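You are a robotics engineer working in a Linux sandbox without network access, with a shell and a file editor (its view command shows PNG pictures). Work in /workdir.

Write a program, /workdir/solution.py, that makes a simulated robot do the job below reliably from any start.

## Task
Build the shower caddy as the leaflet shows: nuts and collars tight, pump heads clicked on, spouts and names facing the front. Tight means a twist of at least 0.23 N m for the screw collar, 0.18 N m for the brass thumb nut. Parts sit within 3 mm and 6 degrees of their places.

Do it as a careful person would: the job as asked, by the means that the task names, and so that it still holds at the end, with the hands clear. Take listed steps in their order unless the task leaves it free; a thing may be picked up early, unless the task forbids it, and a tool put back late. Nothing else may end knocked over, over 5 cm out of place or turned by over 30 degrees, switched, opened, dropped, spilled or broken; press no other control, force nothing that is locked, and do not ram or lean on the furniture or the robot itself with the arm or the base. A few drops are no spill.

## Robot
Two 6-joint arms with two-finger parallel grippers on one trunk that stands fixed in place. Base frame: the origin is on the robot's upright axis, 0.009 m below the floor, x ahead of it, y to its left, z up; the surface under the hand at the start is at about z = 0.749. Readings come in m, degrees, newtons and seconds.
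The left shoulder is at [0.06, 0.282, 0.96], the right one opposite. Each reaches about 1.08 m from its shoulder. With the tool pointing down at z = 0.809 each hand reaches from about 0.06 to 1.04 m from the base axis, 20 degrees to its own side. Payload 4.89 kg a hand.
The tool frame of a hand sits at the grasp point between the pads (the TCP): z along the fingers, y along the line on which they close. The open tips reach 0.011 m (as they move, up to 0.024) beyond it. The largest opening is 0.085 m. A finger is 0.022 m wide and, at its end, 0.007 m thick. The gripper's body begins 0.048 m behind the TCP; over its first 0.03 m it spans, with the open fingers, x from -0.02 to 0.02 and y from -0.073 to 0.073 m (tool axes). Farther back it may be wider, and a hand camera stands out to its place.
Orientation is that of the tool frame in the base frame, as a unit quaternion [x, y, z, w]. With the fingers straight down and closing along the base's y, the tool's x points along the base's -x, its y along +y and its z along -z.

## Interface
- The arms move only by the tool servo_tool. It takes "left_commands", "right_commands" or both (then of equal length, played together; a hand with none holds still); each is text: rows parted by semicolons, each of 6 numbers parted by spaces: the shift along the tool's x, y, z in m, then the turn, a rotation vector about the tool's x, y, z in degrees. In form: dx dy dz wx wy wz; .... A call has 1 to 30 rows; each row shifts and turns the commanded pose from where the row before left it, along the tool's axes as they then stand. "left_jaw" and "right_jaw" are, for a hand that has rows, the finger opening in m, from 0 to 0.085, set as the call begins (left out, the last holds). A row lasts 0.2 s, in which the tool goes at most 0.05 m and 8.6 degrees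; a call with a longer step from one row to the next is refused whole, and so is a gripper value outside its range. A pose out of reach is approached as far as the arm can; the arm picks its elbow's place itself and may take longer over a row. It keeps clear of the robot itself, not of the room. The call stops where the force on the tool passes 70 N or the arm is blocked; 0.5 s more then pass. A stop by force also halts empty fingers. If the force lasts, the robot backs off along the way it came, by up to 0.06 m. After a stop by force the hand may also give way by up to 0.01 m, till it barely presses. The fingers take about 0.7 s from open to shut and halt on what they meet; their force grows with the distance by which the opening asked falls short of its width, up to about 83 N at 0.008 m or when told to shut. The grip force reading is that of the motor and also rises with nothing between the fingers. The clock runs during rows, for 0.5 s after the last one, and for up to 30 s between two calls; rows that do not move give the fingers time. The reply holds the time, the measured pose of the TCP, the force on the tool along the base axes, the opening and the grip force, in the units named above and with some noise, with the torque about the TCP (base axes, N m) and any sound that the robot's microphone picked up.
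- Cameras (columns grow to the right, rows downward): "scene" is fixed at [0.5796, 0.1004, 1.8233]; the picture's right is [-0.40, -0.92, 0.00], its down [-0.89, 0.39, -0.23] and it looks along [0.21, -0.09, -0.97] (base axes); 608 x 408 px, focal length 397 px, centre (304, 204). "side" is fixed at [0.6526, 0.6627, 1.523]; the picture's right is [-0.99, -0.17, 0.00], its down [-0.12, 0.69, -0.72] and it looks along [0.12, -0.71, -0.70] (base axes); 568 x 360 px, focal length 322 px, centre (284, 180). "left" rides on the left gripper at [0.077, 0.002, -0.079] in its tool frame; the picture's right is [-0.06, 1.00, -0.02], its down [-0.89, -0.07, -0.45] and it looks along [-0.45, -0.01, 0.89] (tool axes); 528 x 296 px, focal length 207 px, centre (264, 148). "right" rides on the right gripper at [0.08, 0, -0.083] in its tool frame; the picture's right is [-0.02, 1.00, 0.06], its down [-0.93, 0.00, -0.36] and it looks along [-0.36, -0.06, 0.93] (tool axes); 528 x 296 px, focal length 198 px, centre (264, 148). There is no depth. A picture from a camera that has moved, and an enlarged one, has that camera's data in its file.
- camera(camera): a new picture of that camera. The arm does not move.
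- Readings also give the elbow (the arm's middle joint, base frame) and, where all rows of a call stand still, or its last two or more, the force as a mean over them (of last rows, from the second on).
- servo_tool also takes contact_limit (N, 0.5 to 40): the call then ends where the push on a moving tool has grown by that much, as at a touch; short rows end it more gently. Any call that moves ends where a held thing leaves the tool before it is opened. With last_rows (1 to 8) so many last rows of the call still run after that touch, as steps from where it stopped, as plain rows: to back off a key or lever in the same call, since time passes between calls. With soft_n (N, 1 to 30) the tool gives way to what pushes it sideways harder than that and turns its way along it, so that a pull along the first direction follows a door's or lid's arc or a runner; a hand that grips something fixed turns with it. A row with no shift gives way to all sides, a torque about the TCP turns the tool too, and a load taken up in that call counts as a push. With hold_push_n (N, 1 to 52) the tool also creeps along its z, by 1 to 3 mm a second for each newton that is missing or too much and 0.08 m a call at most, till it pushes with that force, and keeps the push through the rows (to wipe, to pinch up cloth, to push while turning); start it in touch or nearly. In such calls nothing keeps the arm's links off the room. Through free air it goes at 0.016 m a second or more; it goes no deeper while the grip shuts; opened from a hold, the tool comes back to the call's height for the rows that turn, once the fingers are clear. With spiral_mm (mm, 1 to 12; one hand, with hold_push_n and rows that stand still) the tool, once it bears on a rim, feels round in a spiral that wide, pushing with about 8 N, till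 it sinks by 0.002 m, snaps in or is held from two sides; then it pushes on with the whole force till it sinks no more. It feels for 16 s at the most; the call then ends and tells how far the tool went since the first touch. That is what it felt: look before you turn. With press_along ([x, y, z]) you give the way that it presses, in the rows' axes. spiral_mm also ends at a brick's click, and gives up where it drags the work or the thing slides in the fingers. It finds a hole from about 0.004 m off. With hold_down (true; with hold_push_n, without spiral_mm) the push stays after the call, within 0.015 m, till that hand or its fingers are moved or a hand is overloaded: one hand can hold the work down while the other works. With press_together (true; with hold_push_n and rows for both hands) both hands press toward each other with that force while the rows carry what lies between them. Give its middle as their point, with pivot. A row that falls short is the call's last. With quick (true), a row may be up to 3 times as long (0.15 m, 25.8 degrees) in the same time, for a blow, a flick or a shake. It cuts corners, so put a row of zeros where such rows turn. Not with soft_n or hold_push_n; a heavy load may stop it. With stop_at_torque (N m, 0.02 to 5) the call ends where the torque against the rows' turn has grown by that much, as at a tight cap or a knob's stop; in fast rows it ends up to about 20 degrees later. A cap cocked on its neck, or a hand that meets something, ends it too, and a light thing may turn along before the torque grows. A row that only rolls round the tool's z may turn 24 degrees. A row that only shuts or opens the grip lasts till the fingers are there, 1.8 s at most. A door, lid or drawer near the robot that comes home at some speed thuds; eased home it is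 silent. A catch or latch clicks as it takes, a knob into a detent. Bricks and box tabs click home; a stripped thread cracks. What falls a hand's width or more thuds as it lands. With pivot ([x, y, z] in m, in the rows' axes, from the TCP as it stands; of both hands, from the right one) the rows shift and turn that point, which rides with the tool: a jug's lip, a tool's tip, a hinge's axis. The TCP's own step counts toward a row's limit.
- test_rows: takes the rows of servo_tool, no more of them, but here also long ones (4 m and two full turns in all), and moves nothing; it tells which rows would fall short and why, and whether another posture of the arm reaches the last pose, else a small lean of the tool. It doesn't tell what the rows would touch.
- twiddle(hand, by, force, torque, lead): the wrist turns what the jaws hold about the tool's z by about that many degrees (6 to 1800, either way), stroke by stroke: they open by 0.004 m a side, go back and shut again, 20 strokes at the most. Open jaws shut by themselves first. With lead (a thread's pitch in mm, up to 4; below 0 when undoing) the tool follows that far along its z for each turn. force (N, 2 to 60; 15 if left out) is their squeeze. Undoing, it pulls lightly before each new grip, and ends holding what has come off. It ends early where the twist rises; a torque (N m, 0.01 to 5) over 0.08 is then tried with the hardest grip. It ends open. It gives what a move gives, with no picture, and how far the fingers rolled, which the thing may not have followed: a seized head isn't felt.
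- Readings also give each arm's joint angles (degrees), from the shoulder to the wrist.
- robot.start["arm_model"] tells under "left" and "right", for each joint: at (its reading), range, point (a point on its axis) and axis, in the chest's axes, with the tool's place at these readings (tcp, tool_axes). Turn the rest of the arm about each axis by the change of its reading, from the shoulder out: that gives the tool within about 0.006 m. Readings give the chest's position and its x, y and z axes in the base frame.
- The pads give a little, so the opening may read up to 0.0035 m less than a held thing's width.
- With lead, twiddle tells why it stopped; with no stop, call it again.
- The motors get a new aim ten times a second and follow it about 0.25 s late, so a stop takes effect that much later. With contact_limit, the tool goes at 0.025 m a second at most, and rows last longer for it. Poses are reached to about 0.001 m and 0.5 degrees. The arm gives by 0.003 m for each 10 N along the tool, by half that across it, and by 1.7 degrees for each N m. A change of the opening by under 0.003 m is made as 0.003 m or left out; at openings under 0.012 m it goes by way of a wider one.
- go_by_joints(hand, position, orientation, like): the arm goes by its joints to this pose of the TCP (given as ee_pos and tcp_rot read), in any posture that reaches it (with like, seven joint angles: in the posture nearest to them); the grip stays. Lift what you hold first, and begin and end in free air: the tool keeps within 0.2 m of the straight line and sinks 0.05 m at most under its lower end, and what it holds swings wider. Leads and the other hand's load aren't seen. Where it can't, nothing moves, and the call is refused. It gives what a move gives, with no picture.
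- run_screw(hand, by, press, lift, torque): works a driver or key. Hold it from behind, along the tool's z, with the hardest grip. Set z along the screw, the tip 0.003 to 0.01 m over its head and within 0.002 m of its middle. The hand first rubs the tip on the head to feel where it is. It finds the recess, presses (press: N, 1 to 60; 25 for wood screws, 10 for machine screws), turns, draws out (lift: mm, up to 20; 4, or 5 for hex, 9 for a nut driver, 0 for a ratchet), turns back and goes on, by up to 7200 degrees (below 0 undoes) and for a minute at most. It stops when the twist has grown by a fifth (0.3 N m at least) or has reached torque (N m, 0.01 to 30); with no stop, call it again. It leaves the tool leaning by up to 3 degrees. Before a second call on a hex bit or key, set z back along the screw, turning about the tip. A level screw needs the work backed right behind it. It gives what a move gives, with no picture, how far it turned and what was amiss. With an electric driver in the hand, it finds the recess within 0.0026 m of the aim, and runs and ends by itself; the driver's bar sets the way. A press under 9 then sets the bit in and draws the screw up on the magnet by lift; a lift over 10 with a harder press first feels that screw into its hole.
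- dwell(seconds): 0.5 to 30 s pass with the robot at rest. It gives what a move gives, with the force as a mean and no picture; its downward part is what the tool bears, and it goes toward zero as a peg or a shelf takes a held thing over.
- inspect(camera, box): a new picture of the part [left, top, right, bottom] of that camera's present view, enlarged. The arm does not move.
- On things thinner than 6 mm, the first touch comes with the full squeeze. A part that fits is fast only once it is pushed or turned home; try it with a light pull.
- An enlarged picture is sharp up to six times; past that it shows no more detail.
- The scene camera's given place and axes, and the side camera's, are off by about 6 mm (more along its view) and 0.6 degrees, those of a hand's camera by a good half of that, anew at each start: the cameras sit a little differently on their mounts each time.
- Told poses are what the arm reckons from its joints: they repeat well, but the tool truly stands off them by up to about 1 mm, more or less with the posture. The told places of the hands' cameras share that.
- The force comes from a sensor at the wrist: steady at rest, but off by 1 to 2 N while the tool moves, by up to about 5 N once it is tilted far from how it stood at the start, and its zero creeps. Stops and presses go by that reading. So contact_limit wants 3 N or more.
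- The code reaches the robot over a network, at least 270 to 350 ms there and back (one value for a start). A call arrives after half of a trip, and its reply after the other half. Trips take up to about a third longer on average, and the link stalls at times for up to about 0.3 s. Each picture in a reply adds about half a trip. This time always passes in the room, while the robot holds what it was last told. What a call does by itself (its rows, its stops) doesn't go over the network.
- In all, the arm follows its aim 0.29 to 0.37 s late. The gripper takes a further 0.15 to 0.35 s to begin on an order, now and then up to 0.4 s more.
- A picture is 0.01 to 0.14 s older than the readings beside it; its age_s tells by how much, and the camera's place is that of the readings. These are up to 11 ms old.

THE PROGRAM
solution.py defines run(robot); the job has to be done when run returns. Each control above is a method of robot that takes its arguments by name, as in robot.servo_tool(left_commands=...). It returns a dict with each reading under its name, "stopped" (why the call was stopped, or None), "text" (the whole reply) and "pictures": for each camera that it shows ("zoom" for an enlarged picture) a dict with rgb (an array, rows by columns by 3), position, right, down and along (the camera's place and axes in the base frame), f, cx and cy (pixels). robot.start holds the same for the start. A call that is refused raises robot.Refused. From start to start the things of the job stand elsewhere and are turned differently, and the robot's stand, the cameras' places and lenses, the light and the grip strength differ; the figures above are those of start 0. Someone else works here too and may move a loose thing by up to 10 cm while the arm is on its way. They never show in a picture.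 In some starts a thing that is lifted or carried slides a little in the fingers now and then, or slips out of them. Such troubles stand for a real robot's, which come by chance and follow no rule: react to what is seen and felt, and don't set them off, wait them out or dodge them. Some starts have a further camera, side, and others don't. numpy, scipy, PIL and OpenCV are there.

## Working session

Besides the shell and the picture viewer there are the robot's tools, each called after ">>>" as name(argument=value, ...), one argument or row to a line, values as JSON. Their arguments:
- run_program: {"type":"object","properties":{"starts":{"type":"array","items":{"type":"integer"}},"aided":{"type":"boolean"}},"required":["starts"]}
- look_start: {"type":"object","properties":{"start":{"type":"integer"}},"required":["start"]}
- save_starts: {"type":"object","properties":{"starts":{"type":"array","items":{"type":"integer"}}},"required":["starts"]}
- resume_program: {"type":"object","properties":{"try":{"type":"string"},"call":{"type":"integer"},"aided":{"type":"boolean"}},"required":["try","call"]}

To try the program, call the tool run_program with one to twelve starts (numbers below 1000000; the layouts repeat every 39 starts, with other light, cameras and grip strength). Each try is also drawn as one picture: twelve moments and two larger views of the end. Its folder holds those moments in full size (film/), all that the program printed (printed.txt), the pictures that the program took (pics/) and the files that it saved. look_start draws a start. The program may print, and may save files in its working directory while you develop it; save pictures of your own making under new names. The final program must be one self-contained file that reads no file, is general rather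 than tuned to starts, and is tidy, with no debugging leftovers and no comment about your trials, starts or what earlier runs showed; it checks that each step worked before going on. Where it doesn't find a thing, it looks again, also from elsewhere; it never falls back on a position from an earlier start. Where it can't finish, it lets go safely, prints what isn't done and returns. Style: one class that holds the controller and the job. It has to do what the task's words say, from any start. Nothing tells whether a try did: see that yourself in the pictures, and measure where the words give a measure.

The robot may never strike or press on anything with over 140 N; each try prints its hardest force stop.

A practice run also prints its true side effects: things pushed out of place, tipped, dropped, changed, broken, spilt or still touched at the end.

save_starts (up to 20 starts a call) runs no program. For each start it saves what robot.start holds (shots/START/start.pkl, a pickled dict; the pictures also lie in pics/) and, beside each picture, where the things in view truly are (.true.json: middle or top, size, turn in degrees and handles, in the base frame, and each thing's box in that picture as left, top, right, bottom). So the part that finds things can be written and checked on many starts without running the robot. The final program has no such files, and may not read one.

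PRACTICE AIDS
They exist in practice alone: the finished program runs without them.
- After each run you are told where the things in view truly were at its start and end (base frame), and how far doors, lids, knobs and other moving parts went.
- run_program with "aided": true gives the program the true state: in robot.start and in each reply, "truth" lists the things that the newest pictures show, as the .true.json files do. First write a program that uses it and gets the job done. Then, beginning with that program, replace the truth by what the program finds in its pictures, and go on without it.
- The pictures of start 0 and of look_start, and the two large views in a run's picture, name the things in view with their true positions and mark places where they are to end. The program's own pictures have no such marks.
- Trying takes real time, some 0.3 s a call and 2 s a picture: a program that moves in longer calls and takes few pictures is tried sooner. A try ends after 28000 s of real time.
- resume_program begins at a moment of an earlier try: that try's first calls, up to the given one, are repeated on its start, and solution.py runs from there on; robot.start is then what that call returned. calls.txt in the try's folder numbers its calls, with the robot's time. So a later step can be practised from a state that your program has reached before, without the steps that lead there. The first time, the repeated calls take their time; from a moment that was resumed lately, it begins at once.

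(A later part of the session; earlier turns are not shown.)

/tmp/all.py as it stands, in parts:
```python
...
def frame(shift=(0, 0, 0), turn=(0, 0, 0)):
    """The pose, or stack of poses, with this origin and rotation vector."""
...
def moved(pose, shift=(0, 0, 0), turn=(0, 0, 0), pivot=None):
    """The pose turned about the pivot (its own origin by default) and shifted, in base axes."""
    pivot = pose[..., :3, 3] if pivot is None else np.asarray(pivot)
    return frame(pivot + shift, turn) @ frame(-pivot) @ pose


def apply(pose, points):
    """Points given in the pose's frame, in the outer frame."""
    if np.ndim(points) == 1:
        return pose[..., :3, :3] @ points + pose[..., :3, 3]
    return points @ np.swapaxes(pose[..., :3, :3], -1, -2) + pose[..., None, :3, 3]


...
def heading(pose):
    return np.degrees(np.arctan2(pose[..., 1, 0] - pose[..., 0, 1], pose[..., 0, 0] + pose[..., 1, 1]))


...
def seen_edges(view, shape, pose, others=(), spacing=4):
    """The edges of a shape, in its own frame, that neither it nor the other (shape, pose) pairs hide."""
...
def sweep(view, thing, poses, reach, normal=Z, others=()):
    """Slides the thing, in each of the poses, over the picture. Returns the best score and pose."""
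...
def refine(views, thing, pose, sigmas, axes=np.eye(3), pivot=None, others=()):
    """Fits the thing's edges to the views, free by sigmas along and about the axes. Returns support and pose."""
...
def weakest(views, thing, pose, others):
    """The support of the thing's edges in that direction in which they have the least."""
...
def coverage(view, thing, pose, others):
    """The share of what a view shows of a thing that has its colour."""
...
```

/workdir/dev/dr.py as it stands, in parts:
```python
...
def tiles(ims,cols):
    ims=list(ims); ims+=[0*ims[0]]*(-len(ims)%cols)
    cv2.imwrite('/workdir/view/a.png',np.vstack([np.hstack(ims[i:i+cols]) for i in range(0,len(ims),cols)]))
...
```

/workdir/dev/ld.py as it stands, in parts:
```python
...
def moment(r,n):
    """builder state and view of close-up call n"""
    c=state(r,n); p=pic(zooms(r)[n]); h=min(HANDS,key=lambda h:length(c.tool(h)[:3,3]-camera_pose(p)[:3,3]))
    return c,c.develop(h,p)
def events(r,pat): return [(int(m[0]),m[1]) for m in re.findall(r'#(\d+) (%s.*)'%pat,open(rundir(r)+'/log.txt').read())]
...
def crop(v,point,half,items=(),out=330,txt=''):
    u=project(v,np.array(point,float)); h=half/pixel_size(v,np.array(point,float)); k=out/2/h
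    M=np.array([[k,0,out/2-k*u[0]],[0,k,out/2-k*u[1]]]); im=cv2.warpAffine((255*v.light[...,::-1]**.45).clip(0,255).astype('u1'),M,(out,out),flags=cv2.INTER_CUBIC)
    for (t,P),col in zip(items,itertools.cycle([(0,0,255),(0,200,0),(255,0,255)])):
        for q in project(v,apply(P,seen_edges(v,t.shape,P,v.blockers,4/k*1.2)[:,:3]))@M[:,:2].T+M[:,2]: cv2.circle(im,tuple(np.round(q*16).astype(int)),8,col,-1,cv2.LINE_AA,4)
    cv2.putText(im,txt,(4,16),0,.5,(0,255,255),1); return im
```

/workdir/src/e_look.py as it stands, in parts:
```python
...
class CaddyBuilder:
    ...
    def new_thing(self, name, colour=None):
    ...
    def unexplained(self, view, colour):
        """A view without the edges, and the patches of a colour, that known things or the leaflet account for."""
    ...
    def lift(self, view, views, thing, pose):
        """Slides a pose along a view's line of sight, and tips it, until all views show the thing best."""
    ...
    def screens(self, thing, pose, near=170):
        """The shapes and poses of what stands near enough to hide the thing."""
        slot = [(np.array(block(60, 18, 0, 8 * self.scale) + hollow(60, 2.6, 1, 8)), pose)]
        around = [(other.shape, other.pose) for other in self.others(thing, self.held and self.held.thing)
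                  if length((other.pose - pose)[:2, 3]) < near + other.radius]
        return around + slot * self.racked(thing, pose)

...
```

```bash
cd /workdir/dev; cat dr.py; for r in 103 105 112 118 133 138 139; do grep -h "EXAM tray" ../runs/036_start$r/log.txt | cut -c1-150 | sed "s/^/$r /"; done; diff src_034/e_look.py ../src/e_look.py | head -5; ls
```

```text
from ld import *
def drops(name,runs='036'):
    for d in sorted(glob.glob('/workdir/runs/%s_start*'%runs)):
        r=d.split('/')[-1].replace('_start','_'); pres=sorted(int(f[-8:-4]) for f in glob.glob(d+'/ov/pre*.pkl'))
        for n,e in events(r,'DROP '+name):
            p=[k for k in pres if k>=n]
            if p: yield r,p[0],e
def tiles(ims,cols):
    ims=list(ims); ims+=[0*ims[0]]*(-len(ims)%cols)
    cv2.imwrite('/workdir/view/a.png',np.vstack([np.hstack(ims[i:i+cols]) for i in range(0,len(ims),cols)]))
def scene(r,n,k=6):
    c=state(r,'pre%04d'%n); z=zooms(r); fs=[z[k] for k in sorted(z) if k>n][:28]
    return c,c.develop((['left','right']*3+['scene'])[k],stitched(fs[4*k:4*k+4]))
if __name__=='__main__':
    ims=[]
    for r,n,e in drops(*sys.argv[1:3]):
        print(r,n,e); c,v=scene(r,n); ims.append(crop(v,c.base.pose[:3,3],200,[],380,'%s:%d'%(r,n)))
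    tiles(ims,4)
103  179.5 #92 EXAM tray [854.8  39.4 730.4] h95.5 t4.0 -> None [92, 90]
103  186.6 #96 EXAM tray [857.9  40.  747.4] h91.7 t6.3 -> None [96, 94]
103  256.1 #134 EXAM tray [855.5  39.3 730.4] h96.1 t1.2 -> None [134, 132]
103  263.2 #138 EXAM tray [828.1  40.3 743.7] h90.7 t15.0 -> None [138, 136]
103  270.0 #142 EXAM tray [858.1  39.1 747.1] h91.7 t6.7 -> None [142, 140]
103  393.5 #212 EXAM tray [857.8  40.3 746.6] h91.6 t5.5 -> None [212, 210]
103  400.5 #216 EXAM tray [824.6  41.9 747.4] h90.2 t4.8 -> None [216, 214]
103  467.6 #254 EXAM tray [822.4  41.  748.7] h90.5 t5.1 -> None [254, 252]
103  560.0 #303 EXAM tray [856.2  40.6 730.7] h92.8 t2.6 -> None [303, 301]
103  567.0 #307 EXAM tray [842.7  39.2 738.4] h90.7 t18.4 -> None [307, 305]
103  573.8 #311 EXAM tray [866.5  45.9 733.5] h104.8 t2.0 -> None [311, 309]
103  580.8 #315 EXAM tray [823.2  39.7 747.2] h90.0 t5.1 -> None [315, 313]
103  587.5 #319 EXAM tray [857.9  40.3 746.1] h91.6 t5.5 -> None [319, 317]
103  912.1 #499 EXAM tray [857.7  37.6 732. ] h90.6 t3.6 -> None [499, 497]
103  919.7 #503 EXAM tray [857.8  39.  745.2] h91.2 t6.1 -> None [503, 501]
103 1257.8 #664 EXAM tray [868.2  42.  729.1] h104.8 t0.6 -> tray 0.56 [846.3  39.  734. ] h90.0 t0.3 [664, 662]
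105  128.2 #80 EXAM tray [ 759.7 -136.6  759.2] h91.2 t2.4 -> tray 0.77 [ 758.8 -136.7  759.6] h91.2 t1.3 [80, 78]
112  163.1 #93 EXAM tray [768.5 -30.3 745. ] h74.5 t29.3 -> tray 0.69 [767.6 -30.1 745.7] h74.9 t26.3 [93, 91]
112  218.3 #131 EXAM tray [768.4 -30.3 745.8] h74.5 t31.0 -> tray 0.68 [767.7 -30.4 745.6] h75.0 t25.8 [131, 129]
112  274.7 #169 EXAM tray [768.5 -30.8 744.5] h74.3 t29.2 -> tray 0.69 [767.5 -30.3 746.1] h75.0 t26.4 [169, 167]
112  331.2 #207 EXAM tray [766.5 -29.8 744.5] h74.8 t22.9 -> tray 0.68 [767.6 -30.3 745.4] h74.9 t25.3 [207, 205]
112  388.4 #245 EXAM tray [768.1 -30.1 745. ] h74.5 t28.5 -> tray 0.70 [767.9 -30.1 745.3] h75.0 t25.8 [245, 243]
112  475.1 #295 EXAM tray [768.4 -30.1 745. ] h74.6 t30.0 -> tray 0.70 [767.7 -30.2 745.7] h74.9 t26.0 [295, 293]
112 1129.4 #622 EXAM tray [754.4 -27.1 737.1] h73.8 t0.6 -> tray 0.70 [754.6 -27.  737.2] h74.3 t1.2 [622, 620]
118  149.4 #80 EXAM tray [770.  -28.5 747.3] h96.1 t3.4 -> tray 0.47 [769.6 -28.2 746.7] h96.3 t4.2 [80, 78]
118  238.9 #126 EXAM tray [771.9 -27.5 743. ] h94.1 t10.0 -> None [126, 124]
118  311.8 #164 EXAM tray [771.9 -27.4 742.7] h93.9 t9.1 -> tray 0.46 [770.5 -27.7 740. ] h98.1 t11.8 [164, 162]
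118  406.2 #209 EXAM tray [771.2 -28.5 750.3] h94.0 t11.7 -> None [209, 207]
118  414.5 #213 EXAM tray [773.9 -27.9 732.8] h92.6 t6.1 -> None [213, 211]
118  488.3 #251 EXAM tray [774.  -26.4 740.4] h95.5 t10.9 -> tray 0.49 [770.7 -28.6 738.8] h99.6 t13.3 [251, 249]
118  606.4 #307 EXAM tray [774.7 -27.8 742. ] h93.1 t14.3 -> None [307, 305]
118  614.2 #311 EXAM tray [772.  -16.  750.2] h93.2 t21.0 -> None [311, 309]
118  733.8 #354 EXAM tray [774.8 -27.6 738.8] h93.1 t13.2 -> None [354, 352]
118  750.6 #359 EXAM tray [769.1   8.2 754.5] h96.4 t11.8 -> None [359, 357]
118  860.5 #401 EXAM tray [774.  -28.7 745.7] h93.0 t11.1 -> None [401, 399]
118  877.1 #406 EXAM tray [772.8 -28.8 729.5] h91.6 t2.0 -> None [406, 404]
118  988.5 #448 EXAM tray [773.8 -27.6 737.2] h93.2 t9.0 -> tray 0.45 [768.3 -29.7 737.6] h97.7 t9.6 [448, 446]
133  173.8 #92 EXAM tray [785.3 132.9 747.4] h97.8 t6.4 -> tray 0.49 [790.9 131.2 745.8] h96.0 t8.4 [92, 90]
133  257.7 #137 EXAM tray [782.2 133.2 751.9] h96.8 t6.2 -> tray 0.54 [795.  133.5 737.6] h98.5 t6.6 [137, 135]
133  340.4 #181 EXAM tray [785.9 131.3 735.4] h96.8 t1.8 -> tray 0.47 [784.4 130.5 737.2] h96.8 t3.8 [181, 179]
138  451.9 #202 EXAM tray [852.5 125.6 738. ] h105.6 t17.9 -> None [202, 200]
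138  459.3 #206 EXAM tray [841.4 142.2 740.7] h104.6 t6.8 -> None [206, 204]
138  518.1 #244 EXAM tray [852.6 125.9 745.1] h105.6 t29.3 -> tray 0.45 [851.7 126.7 742.7] h105.6 t25.2 [244, 242]
138  590.4 #282 EXAM tray [852.4 125.7 737.9] h105.5 t16.2 -> tray 0.45 [852.8 125.5 739.2] h105.4 t17.3 [282, 280]
138  677.5 #328 EXAM tray [851.9 124.7 736.9] h105.2 t12.6 -> tray 0.45 [852.9 125.5 739.6] h105.2 t17.0 [328, 326]
138  765.0 #374 EXAM tray [849.4 124.4 736.5] h104.3 t6.1 -> None [374, 372]
138  773.6 #378 EXAM tray [845.1 138.5 751.4] h104.9 t5.7 -> tray 0.46 [850.6 125.5 742.5] h105.0 t16.6 [378, 376]
138  883.2 #435 EXAM tray [851.8 123.3 736.5] h103.6 t8.8 -> None [435, 433]
138  890.4 #439 EXAM tray [847.8 141.  738.7] h103.2 t12.7 -> None [439, 437]
138  897.4 #443 EXAM tray [815.9 131.1 732.5] h103.3 t2.7 -> None [443, 441]
138  905.5 #447 EXAM tray [841.2 169.7 736.9] h102.4 t8.3 -> None [447, 445]
138 1229.7 #581 EXAM tray [843.8 119.  733.9] h101.2 t0.6 -> tray 0.64 [844.8 119.6 733.5] h101.2 t1.8 [581, 579]
139  173.5 #93 EXAM tray [752.2 -68.6 757.8] h100.5 t1.0 -> tray 0.80 [751.7 -69.6 758.7] h100.4 t1.0 [93, 91]
192a193
>         heights += self.table - apply(pose, thing.corners)[:, 2].min()
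198a200,212
>     def tumble(self, views, thing, pose):
>         """Rated poses of a stray thing that may lean on something: it is turned every way, in ever finer steps."""
a.py
col.py
conf.py
d1.py
d2.py
d3.py
d4.py
dr.py
e1.py
e2.py
e3.py
e3lib.py
e4.py
e5.py
e6.py
e7.py
e8.py
e9.py
ed.py
ex.py
fl.py
fl2.py
ft.py
g1.py
g2.py
g3.py
g4.py
harness.py
ld.py
lg.sh
lib0.py
lie.py
looks
mk.sh
mont.py
ortho.py
ov.sh
p1.py
p10.py
p11.py
p12.py
p13.py
p14.py
p15.py
p16.py
p17.py
p18.py
p19.py
p2.py
p20.py
p21.py
p22.py
p23.py
p24.py
p25.py
p26.py
p27.py
p28.py
p29.py
p3.py
p30.py
p31.py
p32.py
p4.py
p5.py
p6.py
p7.py
p8.py
p9.py
rs.sh
rv.py
s1.py
s2.py
s3.py
s4.py
s5.py
s6.py
s7.py
sim.py
src_019
src_020
src_021
src_023
src_025
src_028
src_030
src_034
sum.py
t1.py
t10.py
t11.py
t12.py
t13.py
t14.py
t15.py
t16.py
t17.py
t18.py
t19.py
t2.py
t20.py
t21.py
t22.py
t23.py
t24.py
t25.py
t26.py
t27.py
t28.py
t29.py
t3.py
t30.py
t31.py
t4.py
t5.py
t6.py
t7.py
t8.py
t9.py
top.py
truth.py
u1.py
u2.py
u3.py
u4.py
u5.py
vis.py
x1.py
```

```bash
cd /workdir/dev; cat harness.py; ls ../runs/036_start118 ../runs/036_start118/film; sed -n 1,60p ../src/d_plan.py
```

```text
# ======================= dev harness
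import time as _t, pickle as _p, os as _os, traceback as _tb
np.set_printoptions(precision=1, suppress=True, linewidth=200)
_log = open('log.txt', 'w', buffering=1); _S = Record(n=0, c=None, k=0, t0=_t.time()); _os.makedirs('ov', exist_ok=True)
def _say(*a): print('%6.1f #%d' % (_S.c.reading['time_s'], _S.n), *a, file=_log)
def _P(p): return '%s h%.1f t%.1f' % (p[:3, 3], heading(p), np.degrees(np.arccos(min(1, p[2, 2]))))
class _R:
    def __init__(s, r): s.r = r; s.start = r.start; s.Refused = r.Refused
    def __getattr__(s, name):
        def f(**k):
            r = getattr(s.r, name)(**k); _S.n += 1
            if name == 'servo_tool':
                h = 'left' if 'left_commands' in k else 'right'
                ex = [l.replace("; the commanded pose now lies on the row's line, as far along as the tool got", '')[:170] for l in r['text'].split('\n') if not l.startswith(('left_', 'right_', 'chest', 'time_s', 'left joints', 'right joints'))]
                print('%6.1f #%d   .' % (r['time_s'], _S.n), h[0], k[h + '_commands'].count(';') + 1, *[a[:5] + '=%.3g' % v for a, v in k.items() if not isinstance(v, (str, list))], 1000 * np.array(r[h + '_ee_pos']), 'F', np.array(r[h + '_contact_force']), 'T', *r[h + '_wrist_torque'], 'gap %.1f %.0f' % (1000 * r[h + '_finger_gap'], r[h + '_gripper_force']), 'e%.0f s%.0f' % tuple(r[h + '_joint angles'][3::3]), *ex, file=_log)
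            elif 'truth' in r: _S.truth = r['truth']
            return r
        return f
def _draw(view, items, tag):
    im = cv2.resize((255 * view.light[..., ::-1] ** .42).clip(0, 255).astype('u1'), None, fx=1.5, fy=1.5, interpolation=cv2.INTER_CUBIC) if not hasattr(view, 'im') else view.im
    for (shape, pose, others), c in items:
        for u in project(view, apply(pose, seen_edges(view, shape, pose, view.blockers + others, 6)[:, :3])): cv2.circle(im, tuple(np.round(((u + .5) * 1.5 - .5) * 16).astype(int)), 14, c, -1, cv2.LINE_AA, 4)
    cv2.putText(im, '%d %s' % (view.n, tag), (4, 42 if hasattr(view, 'im') else 20), 0, .7, (0, 255, 255), 2); view.im = im
    cv2.imwrite('ov/%04d.jpg' % view.n, im)
def _wrap(name, before=None, after=None):
    f = getattr(CaddyBuilder, name)
    def g(s, *a, **k):
        m = before(s, *a, **k) if before else None; r = None
        try: r = f(s, *a, **k); return r
        except Exception as e:
            if not hasattr(e, 'told'): e.told = 1; _say('!!!', name, repr(e)[:200])
            raise
        finally:
            if after: after(s, m, r, *a, **k)
    setattr(CaddyBuilder, name, g)
_refine = refine
def refine(*a, **k):
    r = _refine(*a, **k); _S.clear = r[0]; return r
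def _dump(s, tag): _p.dump({k: v for k, v in vars(s).items() if k not in ('robot', 'grasps', 'lens', 'reading') and (k != 'floor' or tag == 'first')} | ({'lens': s.lens} if tag == 'first' else {}) | {'reading': {k: v for k, v in s.reading.items() if k != 'pictures'}}, open('ov/%s.pkl' % tag, 'wb'))
def _fit(s, m, r, views, thing, *a, **k):
    mid = Z * 115 * s.scale if thing.name == 'pump' else thing.middle
    _say('fit', thing.name, thing.colour, '%.2f' % _S.clear, _P(thing.pose), 'moved', apply(thing.pose - m, mid), turn_between(m, thing.pose), [v.n for v in views])
    for view in views: _draw(view, [((thing.shape, thing.pose, s.screens(thing, thing.pose)), (0, 0, 255))], '%s %.2f' % (thing.name, _S.clear))
_wrap('fit', lambda s, v, t, *a, **k: t.pose, _fit)
def _cg(s, m, r, view, *a):
    if not s.held: return
    t = s.held.thing; _say('grip', t.name, '%.2f' % _S.clear, 'foot', (s.held.offset - m)[:3, 3], turn_between(m, s.held.offset)); _draw(view, [((t.shape, s.in_hand(), []), (0, 255, 0))], 'held %.2f' % _S.clear)
_wrap('check_grip', lambda s, *a: s.held.offset, _cg)
_wrap('close_up', None, lambda s, *a, **k: _dump(s, '%04d' % _S.n)); _wrap('develop', None, lambda s, m, r, *a: setattr(r, 'n', _S.n))
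_wrap('reach_for', lambda s, t, p: _say('HOVER', t.name, t.colour, _P(t.pose), p.hand, 'tilt', p.pick.tilt, 'closing', p.pick.closing, p.place.closing, 'at', p.pick.point, 'cost %.0f' % p.cost))
_wrap('install', lambda s, st: _say('== STEP', st.name, st.colour, st.place, 'real %.0f cpu %.0f' % (_t.time() - _S.t0, _t.process_time())))
def _fl(s, *a):
    _say('LOOK s=%.4f z=%.1f' % (s.scale, s.table), 'missing', [(t.name, t.colour) for g in s.missing() for t in g]); _dump(s, 'first' if not _S.k else 'look%04d' % _S.n); _S.k += 1
_wrap('first_look', None, _fl); _wrap('review', lambda s, *a: _dump(s, 'pre%04d' % _S.n), _fl)
_wrap('base_move', None, lambda s, m, r: _say('BASE', _P(s.base.pose), '->', r and (_P(r.caddy.pose), [t.name for t in r.in_the_way], [(p.hand, p.pick.tilt) for p in r.plans], r.lift)))
_wrap('stroke_plan', None, lambda s, m, r, t: r and _say('SCREW', r[0], 'tilt', r[1].tilt, 'arc', 10 * len(r[2]) - 10))
_wrap('feel', None, lambda s, m, r, h, goal, *a, **k: _say('feel', r, (s.tool(h) - goal)[:3, 3]))
_wrap('seek', None, lambda s, m, r, seat: s.held and _say('SEEK', r, (s.in_hand() - seat)[:3, 3], turn_between(seat, s.in_hand())))
_wrap('peer_at', None, lambda s, m, r, *a: setattr(_S, 'views', r))
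def _ex(s, m, r, t, rough, w):
    if not r: return
    if r[0]: r[0].ex = 1
    _say('EXAM', t.name, _P(rough), '->', r[0] and '%s %.2f %s' % (r[0].name, r[1].clear, _P(r[1].pose)), [v.n for v in _S.views])
    for v in _S.views: _draw(v, [((r[0].shape, r[1].pose, []), (0, 0, 255)) if r[0] else ((t.shape, rough, []), (255, 0, 255))], 'exam ' + t.name)
_wrap('examine', None, _ex)
_travel = CaddyBuilder.travel; _S.rng = None
def _tr(s, hand, goal, jaw=None):
    D = globals().get('DROP', [])
    if s.held and s.held.thing.name in D and not hasattr(s.held.thing, 'ex') and not s.held.thing.astray:
        D.remove(s.held.thing.name); _S.rng = _S.rng or np.random.default_rng(int(s.table * 1000)); way = s.path(hand, goal, s.gap(hand))
        k = min(int(_S.rng.integers(4, 13)), max(len(way) - 2, 1)); s.lead(hand, way[:k]); _say('DROP', s.held.thing.name, _P(s.in_hand()))
        s.lead(hand, way[k:k + 4] or way[-1:], jaw=s.gap(hand) + 9); s.dropped()
    _travel(s, hand, goal, jaw)
CaddyBuilder.travel = _tr
_wrap('stopover', None, lambda s, m, r, *a: r and _say('STOP', _P(r[0])))
_wrap('lettered', None, lambda s, m, r, v, t: _say('NAME', t.colour, turn_between(t.pose, r)))
_wrap('twist', None, lambda s, m, r, h: _S.tw.append(r)); _S.tw = []
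_wrap('tighten', lambda s, *a: _S.tw.clear(), lambda s, m, r, h, *a: _say('TIGHT', r, 'grip %.0f' % s.reading[h + '_gripper_force'], *_S.tw))
_wrap('find_caddy', lambda s, *a: s.base.pose, lambda s, m, r, *a: _say('FOLLOW', (s.base.pose - m)[:3, 3], turn_between(m, s.base.pose)))
for _n in ('take', 'insert', 'screw', 'click_on', 'bring_base', 'put_down', 'build'): _wrap(_n)
def run(robot):
    c = _S.c = CaddyBuilder(_R(robot))
    if 'STEPS' in globals(): c.steps = [c.steps[i] for i in STEPS]
    if globals().get('LAX'):
        CaddyBuilder.screw = lambda s, t: setattr(t, 'fast', True); ps = c.persist
        def lax(s, a, *k):
            r = ps(a, *k)
            if k and not r: _say('!!! GAVE UP', k[0].name); k[0].done = True; c.persist(c.free_hands); [setattr(x, 'done', True) for x in c.steps if k[0].name in ('bottle', 'pump') and x.name in ('pump', 'collar', 'head') and x.place[0] == k[0].place[0]]; return True
            return r
        CaddyBuilder.persist = lax
    try: c.build()
    except Exception: print('\n'.join(l[:110] for l in _tb.format_exc().split('\n') if '^^' not in l and '~~' not in l)[-700:]); return
    _say('END real %.0f cpu %.0f' % (_t.time() - _S.t0, _t.process_time())); _dump(c, 'end')
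def resumed(robot, run, tag):
    """builder with the pickled state of an earlier run"""
    d = '/workdir/runs/' + run.replace('_', '_start') + '/ov/'; r = _R(robot); now = robot.start
    r.start = _p.load(open('/workdir/shots/%d/start.pkl' % (int(run.split('_')[1]) % 39), 'rb')); c = _S.c = CaddyBuilder(r)
    vars(c).update(_p.load(open(d + 'first.pkl', 'rb'))); vars(c).update(_p.load(open(d + ('%04d' % tag if isinstance(tag, int) else tag) + '.pkl', 'rb'))); c.note(now); _S.k = 0
    for t in c.things: vars(t).update({k: v for k, v in vars(c.new_thing(t.name, t.colour)).items() if k not in ('pose', 'seat', 'checked', 'fast', 'astray') or not hasattr(t, k)})
    _dump(c, 'first'); return c
../runs/036_start118:
calls.txt
film
film.png
log.txt
ov
pics
printed.txt
solution.py

../runs/036_start118/film:
00_0s.png
01_25s.png
02_103s.png
03_167s.png
04_237s.png
05_328s.png
06_486s.png
07_651s.png
08_858s.png
09_1096s.png
10_1529s.png
11_1778s.png


# ---------------------------------------------------------------- reach and room

CELL, MAP_CORNER, MAP_SIZE = 1.5, np.array([400, -900]), (640, 1200)
FULL_SPAN, FULL_SPIN, FULL_LEAN = 806, 170, 52
STILL, DOWN = np.eye(4), about(Y, 180)
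HAND_SKIN = skin(HAND_SHAPE, 16)


def cells(points):
    index = np.clip((points[..., :2] - MAP_CORNER) / CELL + 0.5, 0, np.array(MAP_SIZE) - 1).astype(int)
    return index[..., 0], index[..., 1]


def ground_plan(corners):
    return ((corners[:, :2] - MAP_CORNER) / CELL)[:, ::-1]


def widened(chart, margin):
    size = 2 * round(margin / CELL) + 1
    return cv2.dilate(chart, cv2.getStructuringElement(cv2.MORPH_ELLIPSE, (size, size)))


def narrowed(mask, margin):
    return 1 - widened(1 - mask, margin)


def relief(floor, things):
    """The height map of these things on the floor."""
    chart = floor.copy()
    for corners in sorted((apply(thing.pose, hull) for thing in things for hull in thing.hulls),
                          key=lambda corners: corners[:, 2].max()):
        fill(chart, [ground_plan(corners)], float(corners[:, 2].max()))
    for tray in (thing for thing in things if thing.name == "tray"):
        inside = apply(tray.pose, hulls(abs(tray.shape))[1])
        fill(chart, [ground_plan(inside)], float(inside[:, 2].min()))
    return np.maximum(chart, floor)


def underside(shape):
    """Points over the bottom and the sides of a shape."""
    x, y, a, b, z, _, r, _, _ = shape[0]
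    grid = np.mgrid[-a:a + 0.1:16, -b:b + 0.1:16, :1].reshape(3, -1).T
    return np.vstack([grid + (x, y, z), skin(shape, 16)])


def headroom(chart, points):
    """How far the lowest of each set of points lies above a height map."""
    return (points[..., 2] - chart[cells(points)]).min(-1, initial=999)


def posture(hand, tools):
    """For tool poses: the arm's span, the last joint's angle, the way out from the shoulder, the arm's underside."""
    side = HANDS[hand]
    shoulder = np.array([60, 420 * side, 960])
    wrist = tools[..., :3, 3] - 242 * tools[..., :3, 2] - shoulder
    swing = np.arctan2(wrist[..., 1], wrist[..., 0]) + side * np.arcsin(134 / np.maximum(length(wrist[..., :2]), 134))
    outward = np.stack([np.cos(swing), np.sin(swing), 0 * swing], -1)
    across = np.cross(Z, outward)
```

```bash
cd /workdir/dev; cat > t30.py <<'E'
# roll profile of stray trays
from dr import *
import multiprocessing as mp
def setup(r,n):
    e=dict(events(r,'EXAM'))[n]; name=e.split()[1]; num=re.findall(r'-?\d+\.?\d*',e); pos=np.array(num[:3],float); h,t=map(float,num[3:5])
    ns=[int(k) for k in re.search(r'\[([\d, ]+)\]$',e.strip())[1].split(',')]
    ms=[moment(r,k) for k in ns]; c=ms[0][0]; views=[m[1] for m in ms]
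    th=c.new_thing(name); th.astray=True
    return c,views,th,frame(pos,h*Z)
def job(a):
    r,n=a; c,views,th,rough=setup(r,n); S=[c.unexplained(v,th.colour) for v in views]; out=[]; t0=time.process_time()
    for roll in range(-90,91,15):
        p=moved(rough,turn=roll*rough[:3,0],pivot=apply(rough,th.middle))
        ps=moved(p,turn=np.outer(np.arange(-8,9,2),Z),pivot=apply(p,th.middle))
        sc,p=sweep(S[0],th,ps,45,others=S[0].blockers)
        _,p=refine(S[:1],th,p,(3,3,.3,1,3,3),p[:3,:3])
        p=c.lift(S[0],S,th,p)
        cl,p=refine(S,th,p,(3,3,3,6,6,4),others=c.screens(th,p))
        N=sum(len(seen_edges(v,th.shape,p,v.blockers+c.screens(th,p))) for v in S)
        out.append((cl,weakest(S,th,p,c.screens(th,p)),N,np.mean([coverage(v,th,p,c.screens(th,p)) for v in views]),sc,roll,p))
    s='%s:%d %.0fs\n'%(r,n,time.process_time()-t0); out.sort(key=lambda o:-o[0]-o[1])
    for cl,w,N,cov,sc,roll,p in out[:5]:
        s+='   r0 %4d sc %.2f clear %.2f weak %.2f N %4d cov %.2f mid %s h %.1f roll %.0f pitch %.0f\n'%(roll,sc,cl,w,N,cov,apply(p,th.middle).round(0)-c.table*Z,heading(p),np.degrees(np.arctan2(p[2,1],p[2,2])),np.degrees(np.arcsin(p[2,0])))
    return s,crop(views[0],apply(out[0][-1],th.middle),125,[(th,out[0][-1])],400,'%s:%d'%(r,n))
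if __name__=='__main__':
    jobs=[(a.split(':')[0],int(n)) for a in sys.argv[2:] for n in a.split(':')[1].split(',')]; ims=[]
    for s,im in mp.Pool(2).imap(job,jobs): print(s,end='',flush=True); ims.append(im)
    tiles(ims,int(sys.argv[1]))
E
time python3 t30.py 4 036_103:92,96,307 036_112:93 036_118:80,126 036_133:92,137 036_138:202,206,244 036_139:93
```

```text
036_103:92 3s
   r0   30 sc 2.63 clear 0.59 weak 0.58 N 1376 cov 0.97 mid [846.    40.    19.44] h 89.7 roll 34 pitch -2
   r0   60 sc 3.53 clear 0.52 weak 0.30 N  962 cov 0.96 mid [840.    39.    16.44] h 88.3 roll 60 pitch -2
   r0   90 sc 2.66 clear 0.47 weak 0.36 N  624 cov 0.96 mid [846.    39.    17.44] h 90.8 roll 93 pitch -1
   r0   75 sc 3.08 clear 0.54 weak 0.28 N  718 cov 0.93 mid [834.    37.    30.44] h 95.1 roll 69 pitch 4
   r0  -60 sc 2.26 clear 0.40 weak 0.35 N 1241 cov 0.95 mid [843.    39.    23.44] h 87.1 roll -63 pitch 4
036_103:96 3s
   r0   30 sc 2.66 clear 0.62 weak 0.60 N 1293 cov 0.96 mid [847.    39.    18.44] h 89.8 roll 34 pitch -2
   r0   90 sc 2.58 clear 0.47 weak 0.39 N  713 cov 0.95 mid [848.    39.    17.44] h 90.8 roll 86 pitch -1
   r0   45 sc 2.76 clear 0.44 weak 0.41 N 1178 cov 0.92 mid [840.    39.    15.44] h 92.0 roll 50 pitch 4
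   r0  -90 sc 2.87 clear 0.51 weak 0.27 N 1238 cov 0.95 mid [847.    39.    17.44] h 90.8 roll -91 pitch 2
   r0  -75 sc 2.74 clear 0.44 weak 0.27 N 1348 cov 0.91 mid [844.    38.    27.44] h 91.3 roll -77 pitch 1
036_103:307 3s
   r0   60 sc 3.27 clear 0.75 weak 0.44 N  824 cov 0.94 mid [839.    39.    13.46] h 92.3 roll 66 pitch 0
   r0   75 sc 2.96 clear 0.61 weak 0.24 N  611 cov 0.96 mid [841.    39.     9.46] h 85.8 roll 70 pitch -4
   r0   90 sc 2.67 clear 0.44 weak 0.29 N  661 cov 0.95 mid [848.    39.    16.46] h 90.4 roll 88 pitch -1
   r0  -90 sc 2.94 clear 0.47 weak 0.16 N 1190 cov 0.94 mid [848.    40.    17.46] h 90.4 roll -92 pitch 3
   r0  -75 sc 2.73 clear 0.39 weak 0.24 N 1277 cov 0.91 mid [839.    38.    31.46] h 87.4 roll -79 pitch 7
036_112:93 3s
   r0  -30 sc 3.26 clear 0.65 weak 0.61 N 1477 cov 1.00 mid [764.   -29.    16.76] h 74.9 roll -26 pitch 1
   r0  -15 sc 3.25 clear 0.64 weak 0.60 N 1434 cov 0.97 mid [764.   -28.    15.76] h 74.8 roll -18 pitch 0
   r0  -45 sc 3.04 clear 0.62 weak 0.59 N 1437 cov 0.98 mid [766.   -29.    12.76] h 74.9 roll -38 pitch 1
   r0   15 sc 2.49 clear 0.59 weak 0.57 N 1146 cov 0.92 mid [763.   -31.    10.76] h 77.5 roll 9 pitch 2
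   r0  -60 sc 2.71 clear 0.59 weak 0.57 N 1450 cov 0.98 mid [766.   -29.    14.76] h 74.4 roll -48 pitch 1
036_118:80 3s
   r0   30 sc 2.85 clear 0.63 weak 0.60 N 1275 cov 0.98 mid [765.  -30.   17.6] h 98.5 roll 31 pitch 3
   r0   45 sc 2.84 clear 0.64 weak 0.57 N 1270 cov 0.97 mid [761.  -29.   16.6] h 96.9 roll 43 pitch 1
   r0   90 sc 2.88 clear 0.59 weak 0.53 N  566 cov 0.98 mid [763.  -29.   15.6] h 98.9 roll 92 pitch 2
   r0   60 sc 2.91 clear 0.74 weak 0.26 N  853 cov 0.93 mid [753.  -32.   13.6] h 98.4 roll 69 pitch 2
   r0  -90 sc 3.14 clear 0.59 weak 0.38 N 1024 cov 0.98 mid [762.  -29.   18.6] h 95.8 roll -88 pitch 1
036_118:126 3s
   r0   15 sc 2.67 clear 0.59 weak 0.57 N 1405 cov 0.98 mid [769.  -28.   19.6] h 99.7 roll 21 pitch 2
   r0   90 sc 2.87 clear 0.59 weak 0.43 N  647 cov 0.96 mid [765.  -28.   20.6] h 92.8 roll 89 pitch -4
   r0  -90 sc 3.12 clear 0.60 weak 0.39 N 1163 cov 0.96 mid [764.  -27.   21.6] h 102.2 roll -91 pitch -5
   r0   75 sc 3.22 clear 0.52 weak 0.41 N  625 cov 0.97 mid [761.  -27.   19.6] h 91.5 roll 75 pitch -7
   r0   30 sc 2.76 clear 0.44 weak 0.44 N 1321 cov 0.89 mid [762.  -30.   22.6] h 95.9 roll 33 pitch -0
036_133:92 3s
   r0   30 sc 2.60 clear 0.70 weak 0.66 N 1318 cov 0.98 mid [773.   128.    20.86] h 97.4 roll 36 pitch -1
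   r0   60 sc 3.46 clear 0.72 weak 0.30 N  988 cov 0.91 mid [763.   126.    19.86] h 97.4 roll 62 pitch -1
   r0   90 sc 2.59 clear 0.55 weak 0.39 N  709 cov 0.97 mid [773.   127.    21.86] h 97.2 roll 90 pitch -1
   r0   75 sc 3.32 clear 0.51 weak 0.35 N  721 cov 0.94 mid [761.   124.    37.86] h 98.7 roll 73 pitch 0
   r0   45 sc 2.76 clear 0.50 weak 0.28 N 1387 cov 0.91 mid [766.   128.    27.86] h 95.1 roll 44 pitch -4
036_133:137 3s
   r0   30 sc 2.69 clear 0.73 weak 0.68 N 1192 cov 0.97 mid [774.   128.    18.86] h 97.4 roll 36 pitch -1
   r0   45 sc 2.82 clear 0.61 weak 0.60 N 1307 cov 0.93 mid [769.   127.    20.86] h 98.7 roll 46 pitch 0
   r0   60 sc 3.51 clear 0.74 weak 0.37 N  964 cov 0.92 mid [764.   126.    17.86] h 97.3 roll 62 pitch -1
   r0    0 sc 2.29 clear 0.55 weak 0.20 N 1075 cov 0.93 mid [796.   133.     7.86] h 99.2 roll -2 pitch 3
   r0   15 sc 2.28 clear 0.48 weak 0.22 N 1270 cov 0.91 mid [766.   128.    18.86] h 98.2 roll 13 pitch -0
036_138:202 3s
   r0   30 sc 1.96 clear 0.55 weak 0.51 N 1446 cov 0.98 mid [851.   126.    16.24] h 104.5 roll 24 pitch -2
   r0   15 sc 2.00 clear 0.53 weak 0.51 N 1448 cov 0.98 mid [851.   126.    17.24] h 104.5 roll 24 pitch -2
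   r0   90 sc 2.16 clear 0.53 weak 0.50 N  748 cov 0.95 mid [848.   124.    13.24] h 103.0 roll 92 pitch -2
   r0  -90 sc 2.34 clear 0.54 weak 0.46 N 1352 cov 0.95 mid [846.   124.    18.24] h 107.1 roll -88 pitch -2
   r0   75 sc 2.28 clear 0.47 weak 0.44 N  880 cov 0.92 mid [836.   122.    35.24] h 103.6 roll 73 pitch -2
036_138:206 3s
   r0   30 sc 1.77 clear 0.55 weak 0.52 N 1413 cov 0.98 mid [850.   126.    18.24] h 104.5 roll 24 pitch -2
   r0   15 sc 1.72 clear 0.55 weak 0.52 N 1418 cov 0.97 mid [850.   126.    18.24] h 104.5 roll 24 pitch -2
   r0   75 sc 2.13 clear 0.53 weak 0.43 N  787 cov 0.95 mid [834.   124.    37.24] h 103.4 roll 73 pitch -2
   r0   90 sc 2.04 clear 0.55 weak 0.38 N  750 cov 0.96 mid [845.   122.    23.24] h 111.3 roll 91 pitch 4
   r0  -75 sc 1.89 clear 0.44 weak 0.43 N 1434 cov 0.94 mid [845.   126.    25.24] h 107.5 roll -73 pitch -4
036_138:244 3s
   r0   90 sc 2.00 clear 0.54 weak 0.53 N  740 cov 0.95 mid [847.   124.    16.24] h 102.9 roll 92 pitch -2
   r0   30 sc 1.99 clear 0.55 weak 0.52 N 1429 cov 0.98 mid [850.   126.    18.24] h 104.6 roll 24 pitch -2
   r0   15 sc 1.80 clear 0.54 weak 0.52 N 1424 cov 0.98 mid [850.   126.    19.24] h 104.3 roll 24 pitch -3
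   r0   45 sc 1.86 clear 0.49 weak 0.49 N 1218 cov 0.81 mid [842.   123.    15.24] h 104.5 roll 52 pitch -2
   r0  -90 sc 2.16 clear 0.61 weak 0.37 N 1393 cov 0.96 mid [842.   124.    30.24] h 107.1 roll -89 pitch -2
036_139:93 3s
   r0    0 sc 3.65 clear 0.78 weak 0.60 N 1431 cov 0.96 mid [752.   -70.    27.66] h 100.4 roll -1 pitch 0
   r0  -15 sc 4.02 clear 0.77 weak 0.53 N 1211 cov 0.96 mid [754.   -69.    23.66] h 100.3 roll -16 pitch 0
   r0  -30 sc 3.81 clear 0.75 weak 0.49 N 1354 cov 0.96 mid [753.   -68.    27.66] h 100.4 roll -26 pitch 0
   r0   15 sc 3.02 clear 0.64 weak 0.55 N 1438 cov 0.95 mid [752.   -69.    30.66] h 100.5 roll 8 pitch 0
   r0  -45 sc 3.42 clear 0.74 weak 0.40 N 1415 cov 0.96 mid [751.   -70.    31.66] h 100.8 roll -38 pitch 1
real	0m21.014s
user	0m39.650s
sys	0m1.136s
```

View /workdir/view/a.png

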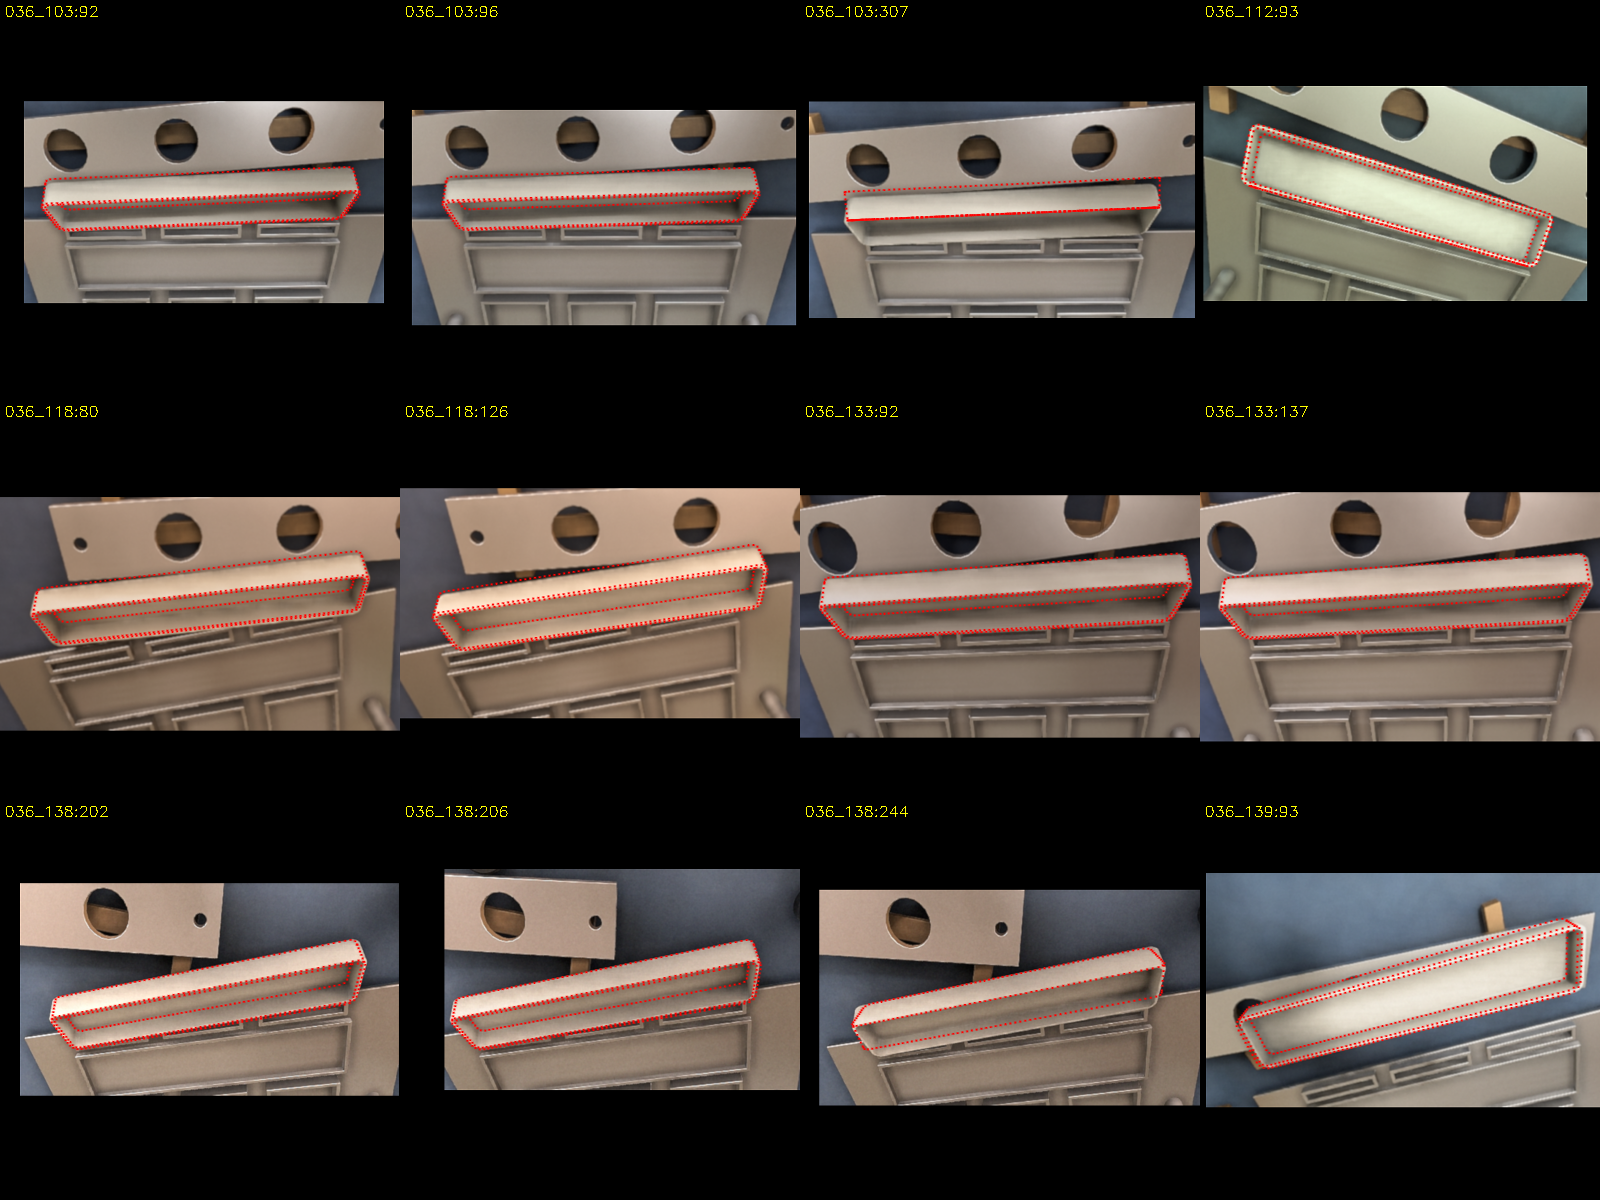

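```bash
cd /workdir/dev; sed -n 60,183p ../src/d_plan.py; grep -n "def finger_shape" -A22 ../src/a_geometry.py; grep -n "def tip" -A6 ../src/a_geometry.py; cat ed.py
```

```text
    across = np.cross(Z, outward)
    link = unit(np.cross(tools[..., :3, 2], across))
    forearm = wrist - 100 * link + 134 * side * across
    spin = np.degrees(np.arctan2((link * tools[..., :3, 1]).sum(-1), -(link * tools[..., :3, 0]).sum(-1)))
    underside = [share * forearm - side * aside * across - 52 * Z
                 for share in (1.04, 1, 0.95, 0.89, 0.83, 0.77) for aside in range(-50, 180 if share > 0.9 else 50, 45)]
    return Record(span=length(forearm), spin=spin, outward=outward, underside=shoulder + np.stack(underside, -2))


def grasps(thing, scale):
    """All tool poses, in the thing's frame, that pinch it. Those of one family differ only by its symmetry."""
    found, outside = [], skin(thing.shape, 16)
    for hold in thing.kind.grips:
        closing, tilt = (grid.ravel() for grid in np.meshgrid(np.r_[hold.closing, hold.closing + 180], hold.tilts))
        fingers = finger_shape(hold.width * scale + 2)
        sin, cos = abs(np.sin(np.radians(tilt))), np.cos(np.radians(tilt))
        aside = np.maximum(11 - hold.room * scale / (2 * sin + 1e-9), 0)
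        depth = (hold.room * scale - (11 - aside) * sin) / cos
        on_pad = np.c_[-np.sign(tilt) * aside, 0 * tilt, tip(hold.width * scale) - depth]
        poses = (frame(hold.point * scale, hold.roll * Y) @ about(Z, closing - 90) @ about(Y, 180 + hold.flip + tilt)
                 @ frame(-on_pad))
        blinding = np.maximum(75 - distance(abs(thing.shape), apply(poses, CAMERA)), 0)
        costs = hold.cost + 0.5 * abs(tilt) + 2 * blinding
        found += [Record(pose=pose, hold=hold, point=hold.point * scale, width=hold.width * scale, closing=turn,
                         tilt=slant, cost=cost,
                         family=(*np.round(back[:3, 3], 1), slant + hold.flip, turn % (360 // thing.kind.sides)))
                  for pose, back, turn, slant, cost in zip(poses, inverse(poses), closing, tilt, costs)
                  if distance(HAND_SHAPE, apply(back, outside)).min() > 6
                  and (hold.flip % 180 == 0 or distance(fingers, apply(back, outside)).min() > 0)]
    return found


def strain(hand, tools, opening, charts, lift):
    """A cost for each tool pose, for reach and for tight quarters; infinite where the hand cannot get there."""
    low, high = posture(hand, tools), posture(hand, moved(tools, lift * Z))
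    span = np.maximum(low.span, high.span)
    cost = np.maximum(span - 770, 0) / 3 + (low.spin / 60) ** 2 + 60 * abs(tools[:, 2, 1])
    cost[(span > FULL_SPAN) | (span < 300) | (abs(low.spin) > FULL_SPIN) | (lean(tools) > FULL_LEAN)] = np.inf
    live = np.isfinite(cost)
    fingers = apply(tools[live], skin(finger_shape(opening), 6))
    body = np.concatenate([apply(tools[live], HAND_SKIN), low.underside[live]], axis=1)
    for points, margin, room, price in ((fingers, 2, 0.3, np.inf), (fingers, 5, 0.3, 12), (fingers, 10, 0.3, 4),
                                        (body, 10, 6, np.inf), (body, 20, 16, 10)):
        cost[live] += np.where(headroom(charts[margin], points) < room, price, 0)
    return cost


def such(ways, test):
    """Those picks or places whose grasp passes a test."""
    return {key: (cost, grasp) for key, (cost, grasp) in ways.items() if test(grasp)}


def pair(picks, places):
    """The cheapest plan to take a thing by one of the picks and set it down by one of the places."""
    plans = [Record(cost=cost + places[key][0] + grasp.cost, hand=key[0], pick=grasp, place=places[key][1])
             for key, (cost, grasp) in picks.items() if key in places]
    return min(plans, key=lambda plan: plan.cost, default=None)


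def glide(hand, start, goal, shares):
    """Poses on the way between two poses; the hand turns the way round that its last joint allows."""
    ends = np.array([start, goal])
    headings = heading(ends @ DOWN)
    leans = turn_between(about(Z, headings) @ DOWN, ends)
    arms = posture(hand, ends)
    wanted = np.diff(np.degrees(np.arctan2(arms.outward[:, 1], arms.outward[:, 0])) - arms.spin)[0]
    twist = wanted + wrap(headings[1] - headings[0] - wanted)
    blend = np.c_[1 - shares, shares]
    return frame(blend @ ends[:, :3, 3], blend @ leans) @ about(Z, headings[0] + shares * twist) @ DOWN


def straight(start, goal, step=40.0, turn=7.5):
    """The poses, one for each row, that lead from the start to the goal."""
    shift, rotation = goal[:3, 3] - start[:3, 3], turn_between(start, goal)
    count = int(max(length(shift) / step, length(rotation) / turn)) + 1
    shares = np.arange(1, count + 1)[:, None] / count
    return list(moved(start, shares * shift, shares * rotation))


def eased(start, goal):
    """As straight, but with a short first and last row."""
    shift, rotation = goal[:3, 3] - start[:3, 3], turn_between(start, goal)
    if length(shift) < 12:
        return straight(start, goal)
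    share = min(8 / length(shift), 0.3)
    first, last = (moved(start, part * shift, part * rotation) for part in (share, 1 - share))
    return straight(start, first) + straight(first, last) + straight(last, goal)


def steps_along(poses):
    return list(inverse(np.array(poses[:-1])) @ np.array(poses[1:]))


def station(hand, point, turn, tilt):
    """A tool pose given for the left hand, mirrored for the right one."""
    return frame(np.multiply(point, (1, HANDS[hand], 1)), HANDS[hand] * turn * Z) @ about(Y, -tilt) @ DOWN


def reachable(hand, tools):
    """Tool poses drawn back toward the shoulder as far as they are out of reach."""
    arms = posture(hand, tools)
    return moved(tools, -np.maximum(arms.span - FULL_SPAN - 5, 0)[..., None] * arms.outward)


def route(hand, start, goal, room, via=()):
    """Poses that rise, cross by way of some points and stop over the goal. room(tools): how far each could sink."""
    corners = np.array([start[:3, 3], *via, goal[:3, 3]])
    marks = np.cumsum([0, *length(np.diff(corners[:, :2], axis=0)) + 0.01])
    count = max(len(straight(start, goal)), int(marks[-1] / 40) + 1) + 1
    while length(turn_between(*np.swapaxes([glide(hand, start, goal, np.array([i, i + 1]) / count)
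                                            for i in (0, count // 2, count - 1)], 0, 1))).max() > 7.5:
        count += 2
    shares = np.linspace(0, 1, 6 * count + 1)
    dense = glide(hand, start, goal, shares)
    dense[:, :2, 3] = np.transpose([np.interp(shares * marks[-1], marks, corners[:, i]) for i in (0, 1)])
    for _ in range(3):
        least = dense[:, 2, 3] - room(dense)
        least[[0, -1]] = np.maximum(least[[0, -1]], (start[2, 3], goal[2, 3]))
        least = ndimage.maximum_filter1d(least, 13)
        dense[:, 2, 3] = np.minimum(np.maximum.accumulate(least), np.maximum.accumulate(least[::-1])[::-1])
        if posture(hand, dense).span.max() < FULL_SPAN + 7:
            break
        dense = reachable(hand, dense)
    return dense[::6]
199:def finger_shape(opening):
200-    end, inner = tip(opening), opening / 2
201-    steps = [(11, 0, 7.5, 0, 37.5), (9, 7.5, 13, 6.5, 38), (14, 0, 20, 38, 43), (19, 0, 33, 43, 48 + end)]
202-    return np.array([piece for side in (1, -1) for a, y0, y1, near, far in steps
203-                     for piece in block(a, (y1 - y0) / 2, end - far, end - near, y=side * (inner + (y0 + y1) / 2))])
204-
205-
206-CAMERA = np.array([80, 0, -80])
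207-HAND_SHAPE = np.array(block(20, 71, -100, -48) + block(38, 38, -300, -72, r=38)
208-                      + block(14, 20, -120, -83, x=-43) + block(14, 14, -112, -81, x=82) + block(18, 7, -125, -100, x=55))
194:def tip(opening):
195-    """How far the fingertips reach beyond the TCP at this opening."""
196-    return np.sqrt(57 ** 2 - (opening / 2 - 5.5) ** 2) - 32.4
197-
198-
199-def finger_shape(opening):
200-    end, inner = tip(opening), opening / 2
import glob
def sub(a,b):
    fs=[f for f in sorted(glob.glob('/workdir/src/*.py')) if a in open(f).read()]
    assert len(fs)==1 and open(fs[0]).read().count(a)==1,('matches',fs,a[:80])
    s=open(fs[0]).read(); open(fs[0],'w').write(s.replace(a,b))
def method(name,new):
    """replace a def (any indent) by new text; empty text deletes it"""
    import re
    hits=[]
    for f in sorted(glob.glob('/workdir/src/*.py')):
        s=open(f).read()
        for m in re.finditer(r'^( {0,4})def %s\(.*\n(?:\n*\1 .*\n)*'%name,s,re.M): hits.append((f,s,m))
    assert len(hits)==1,(name,len(hits))
    f,s,m=hits[0]; new=new.strip('\n')
    open(f,'w').write(s[:m.start()]+new+'\n'+s[m.end():] if new else s[:m.start()].rstrip('\n')+'\n'+s[m.end():])
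```

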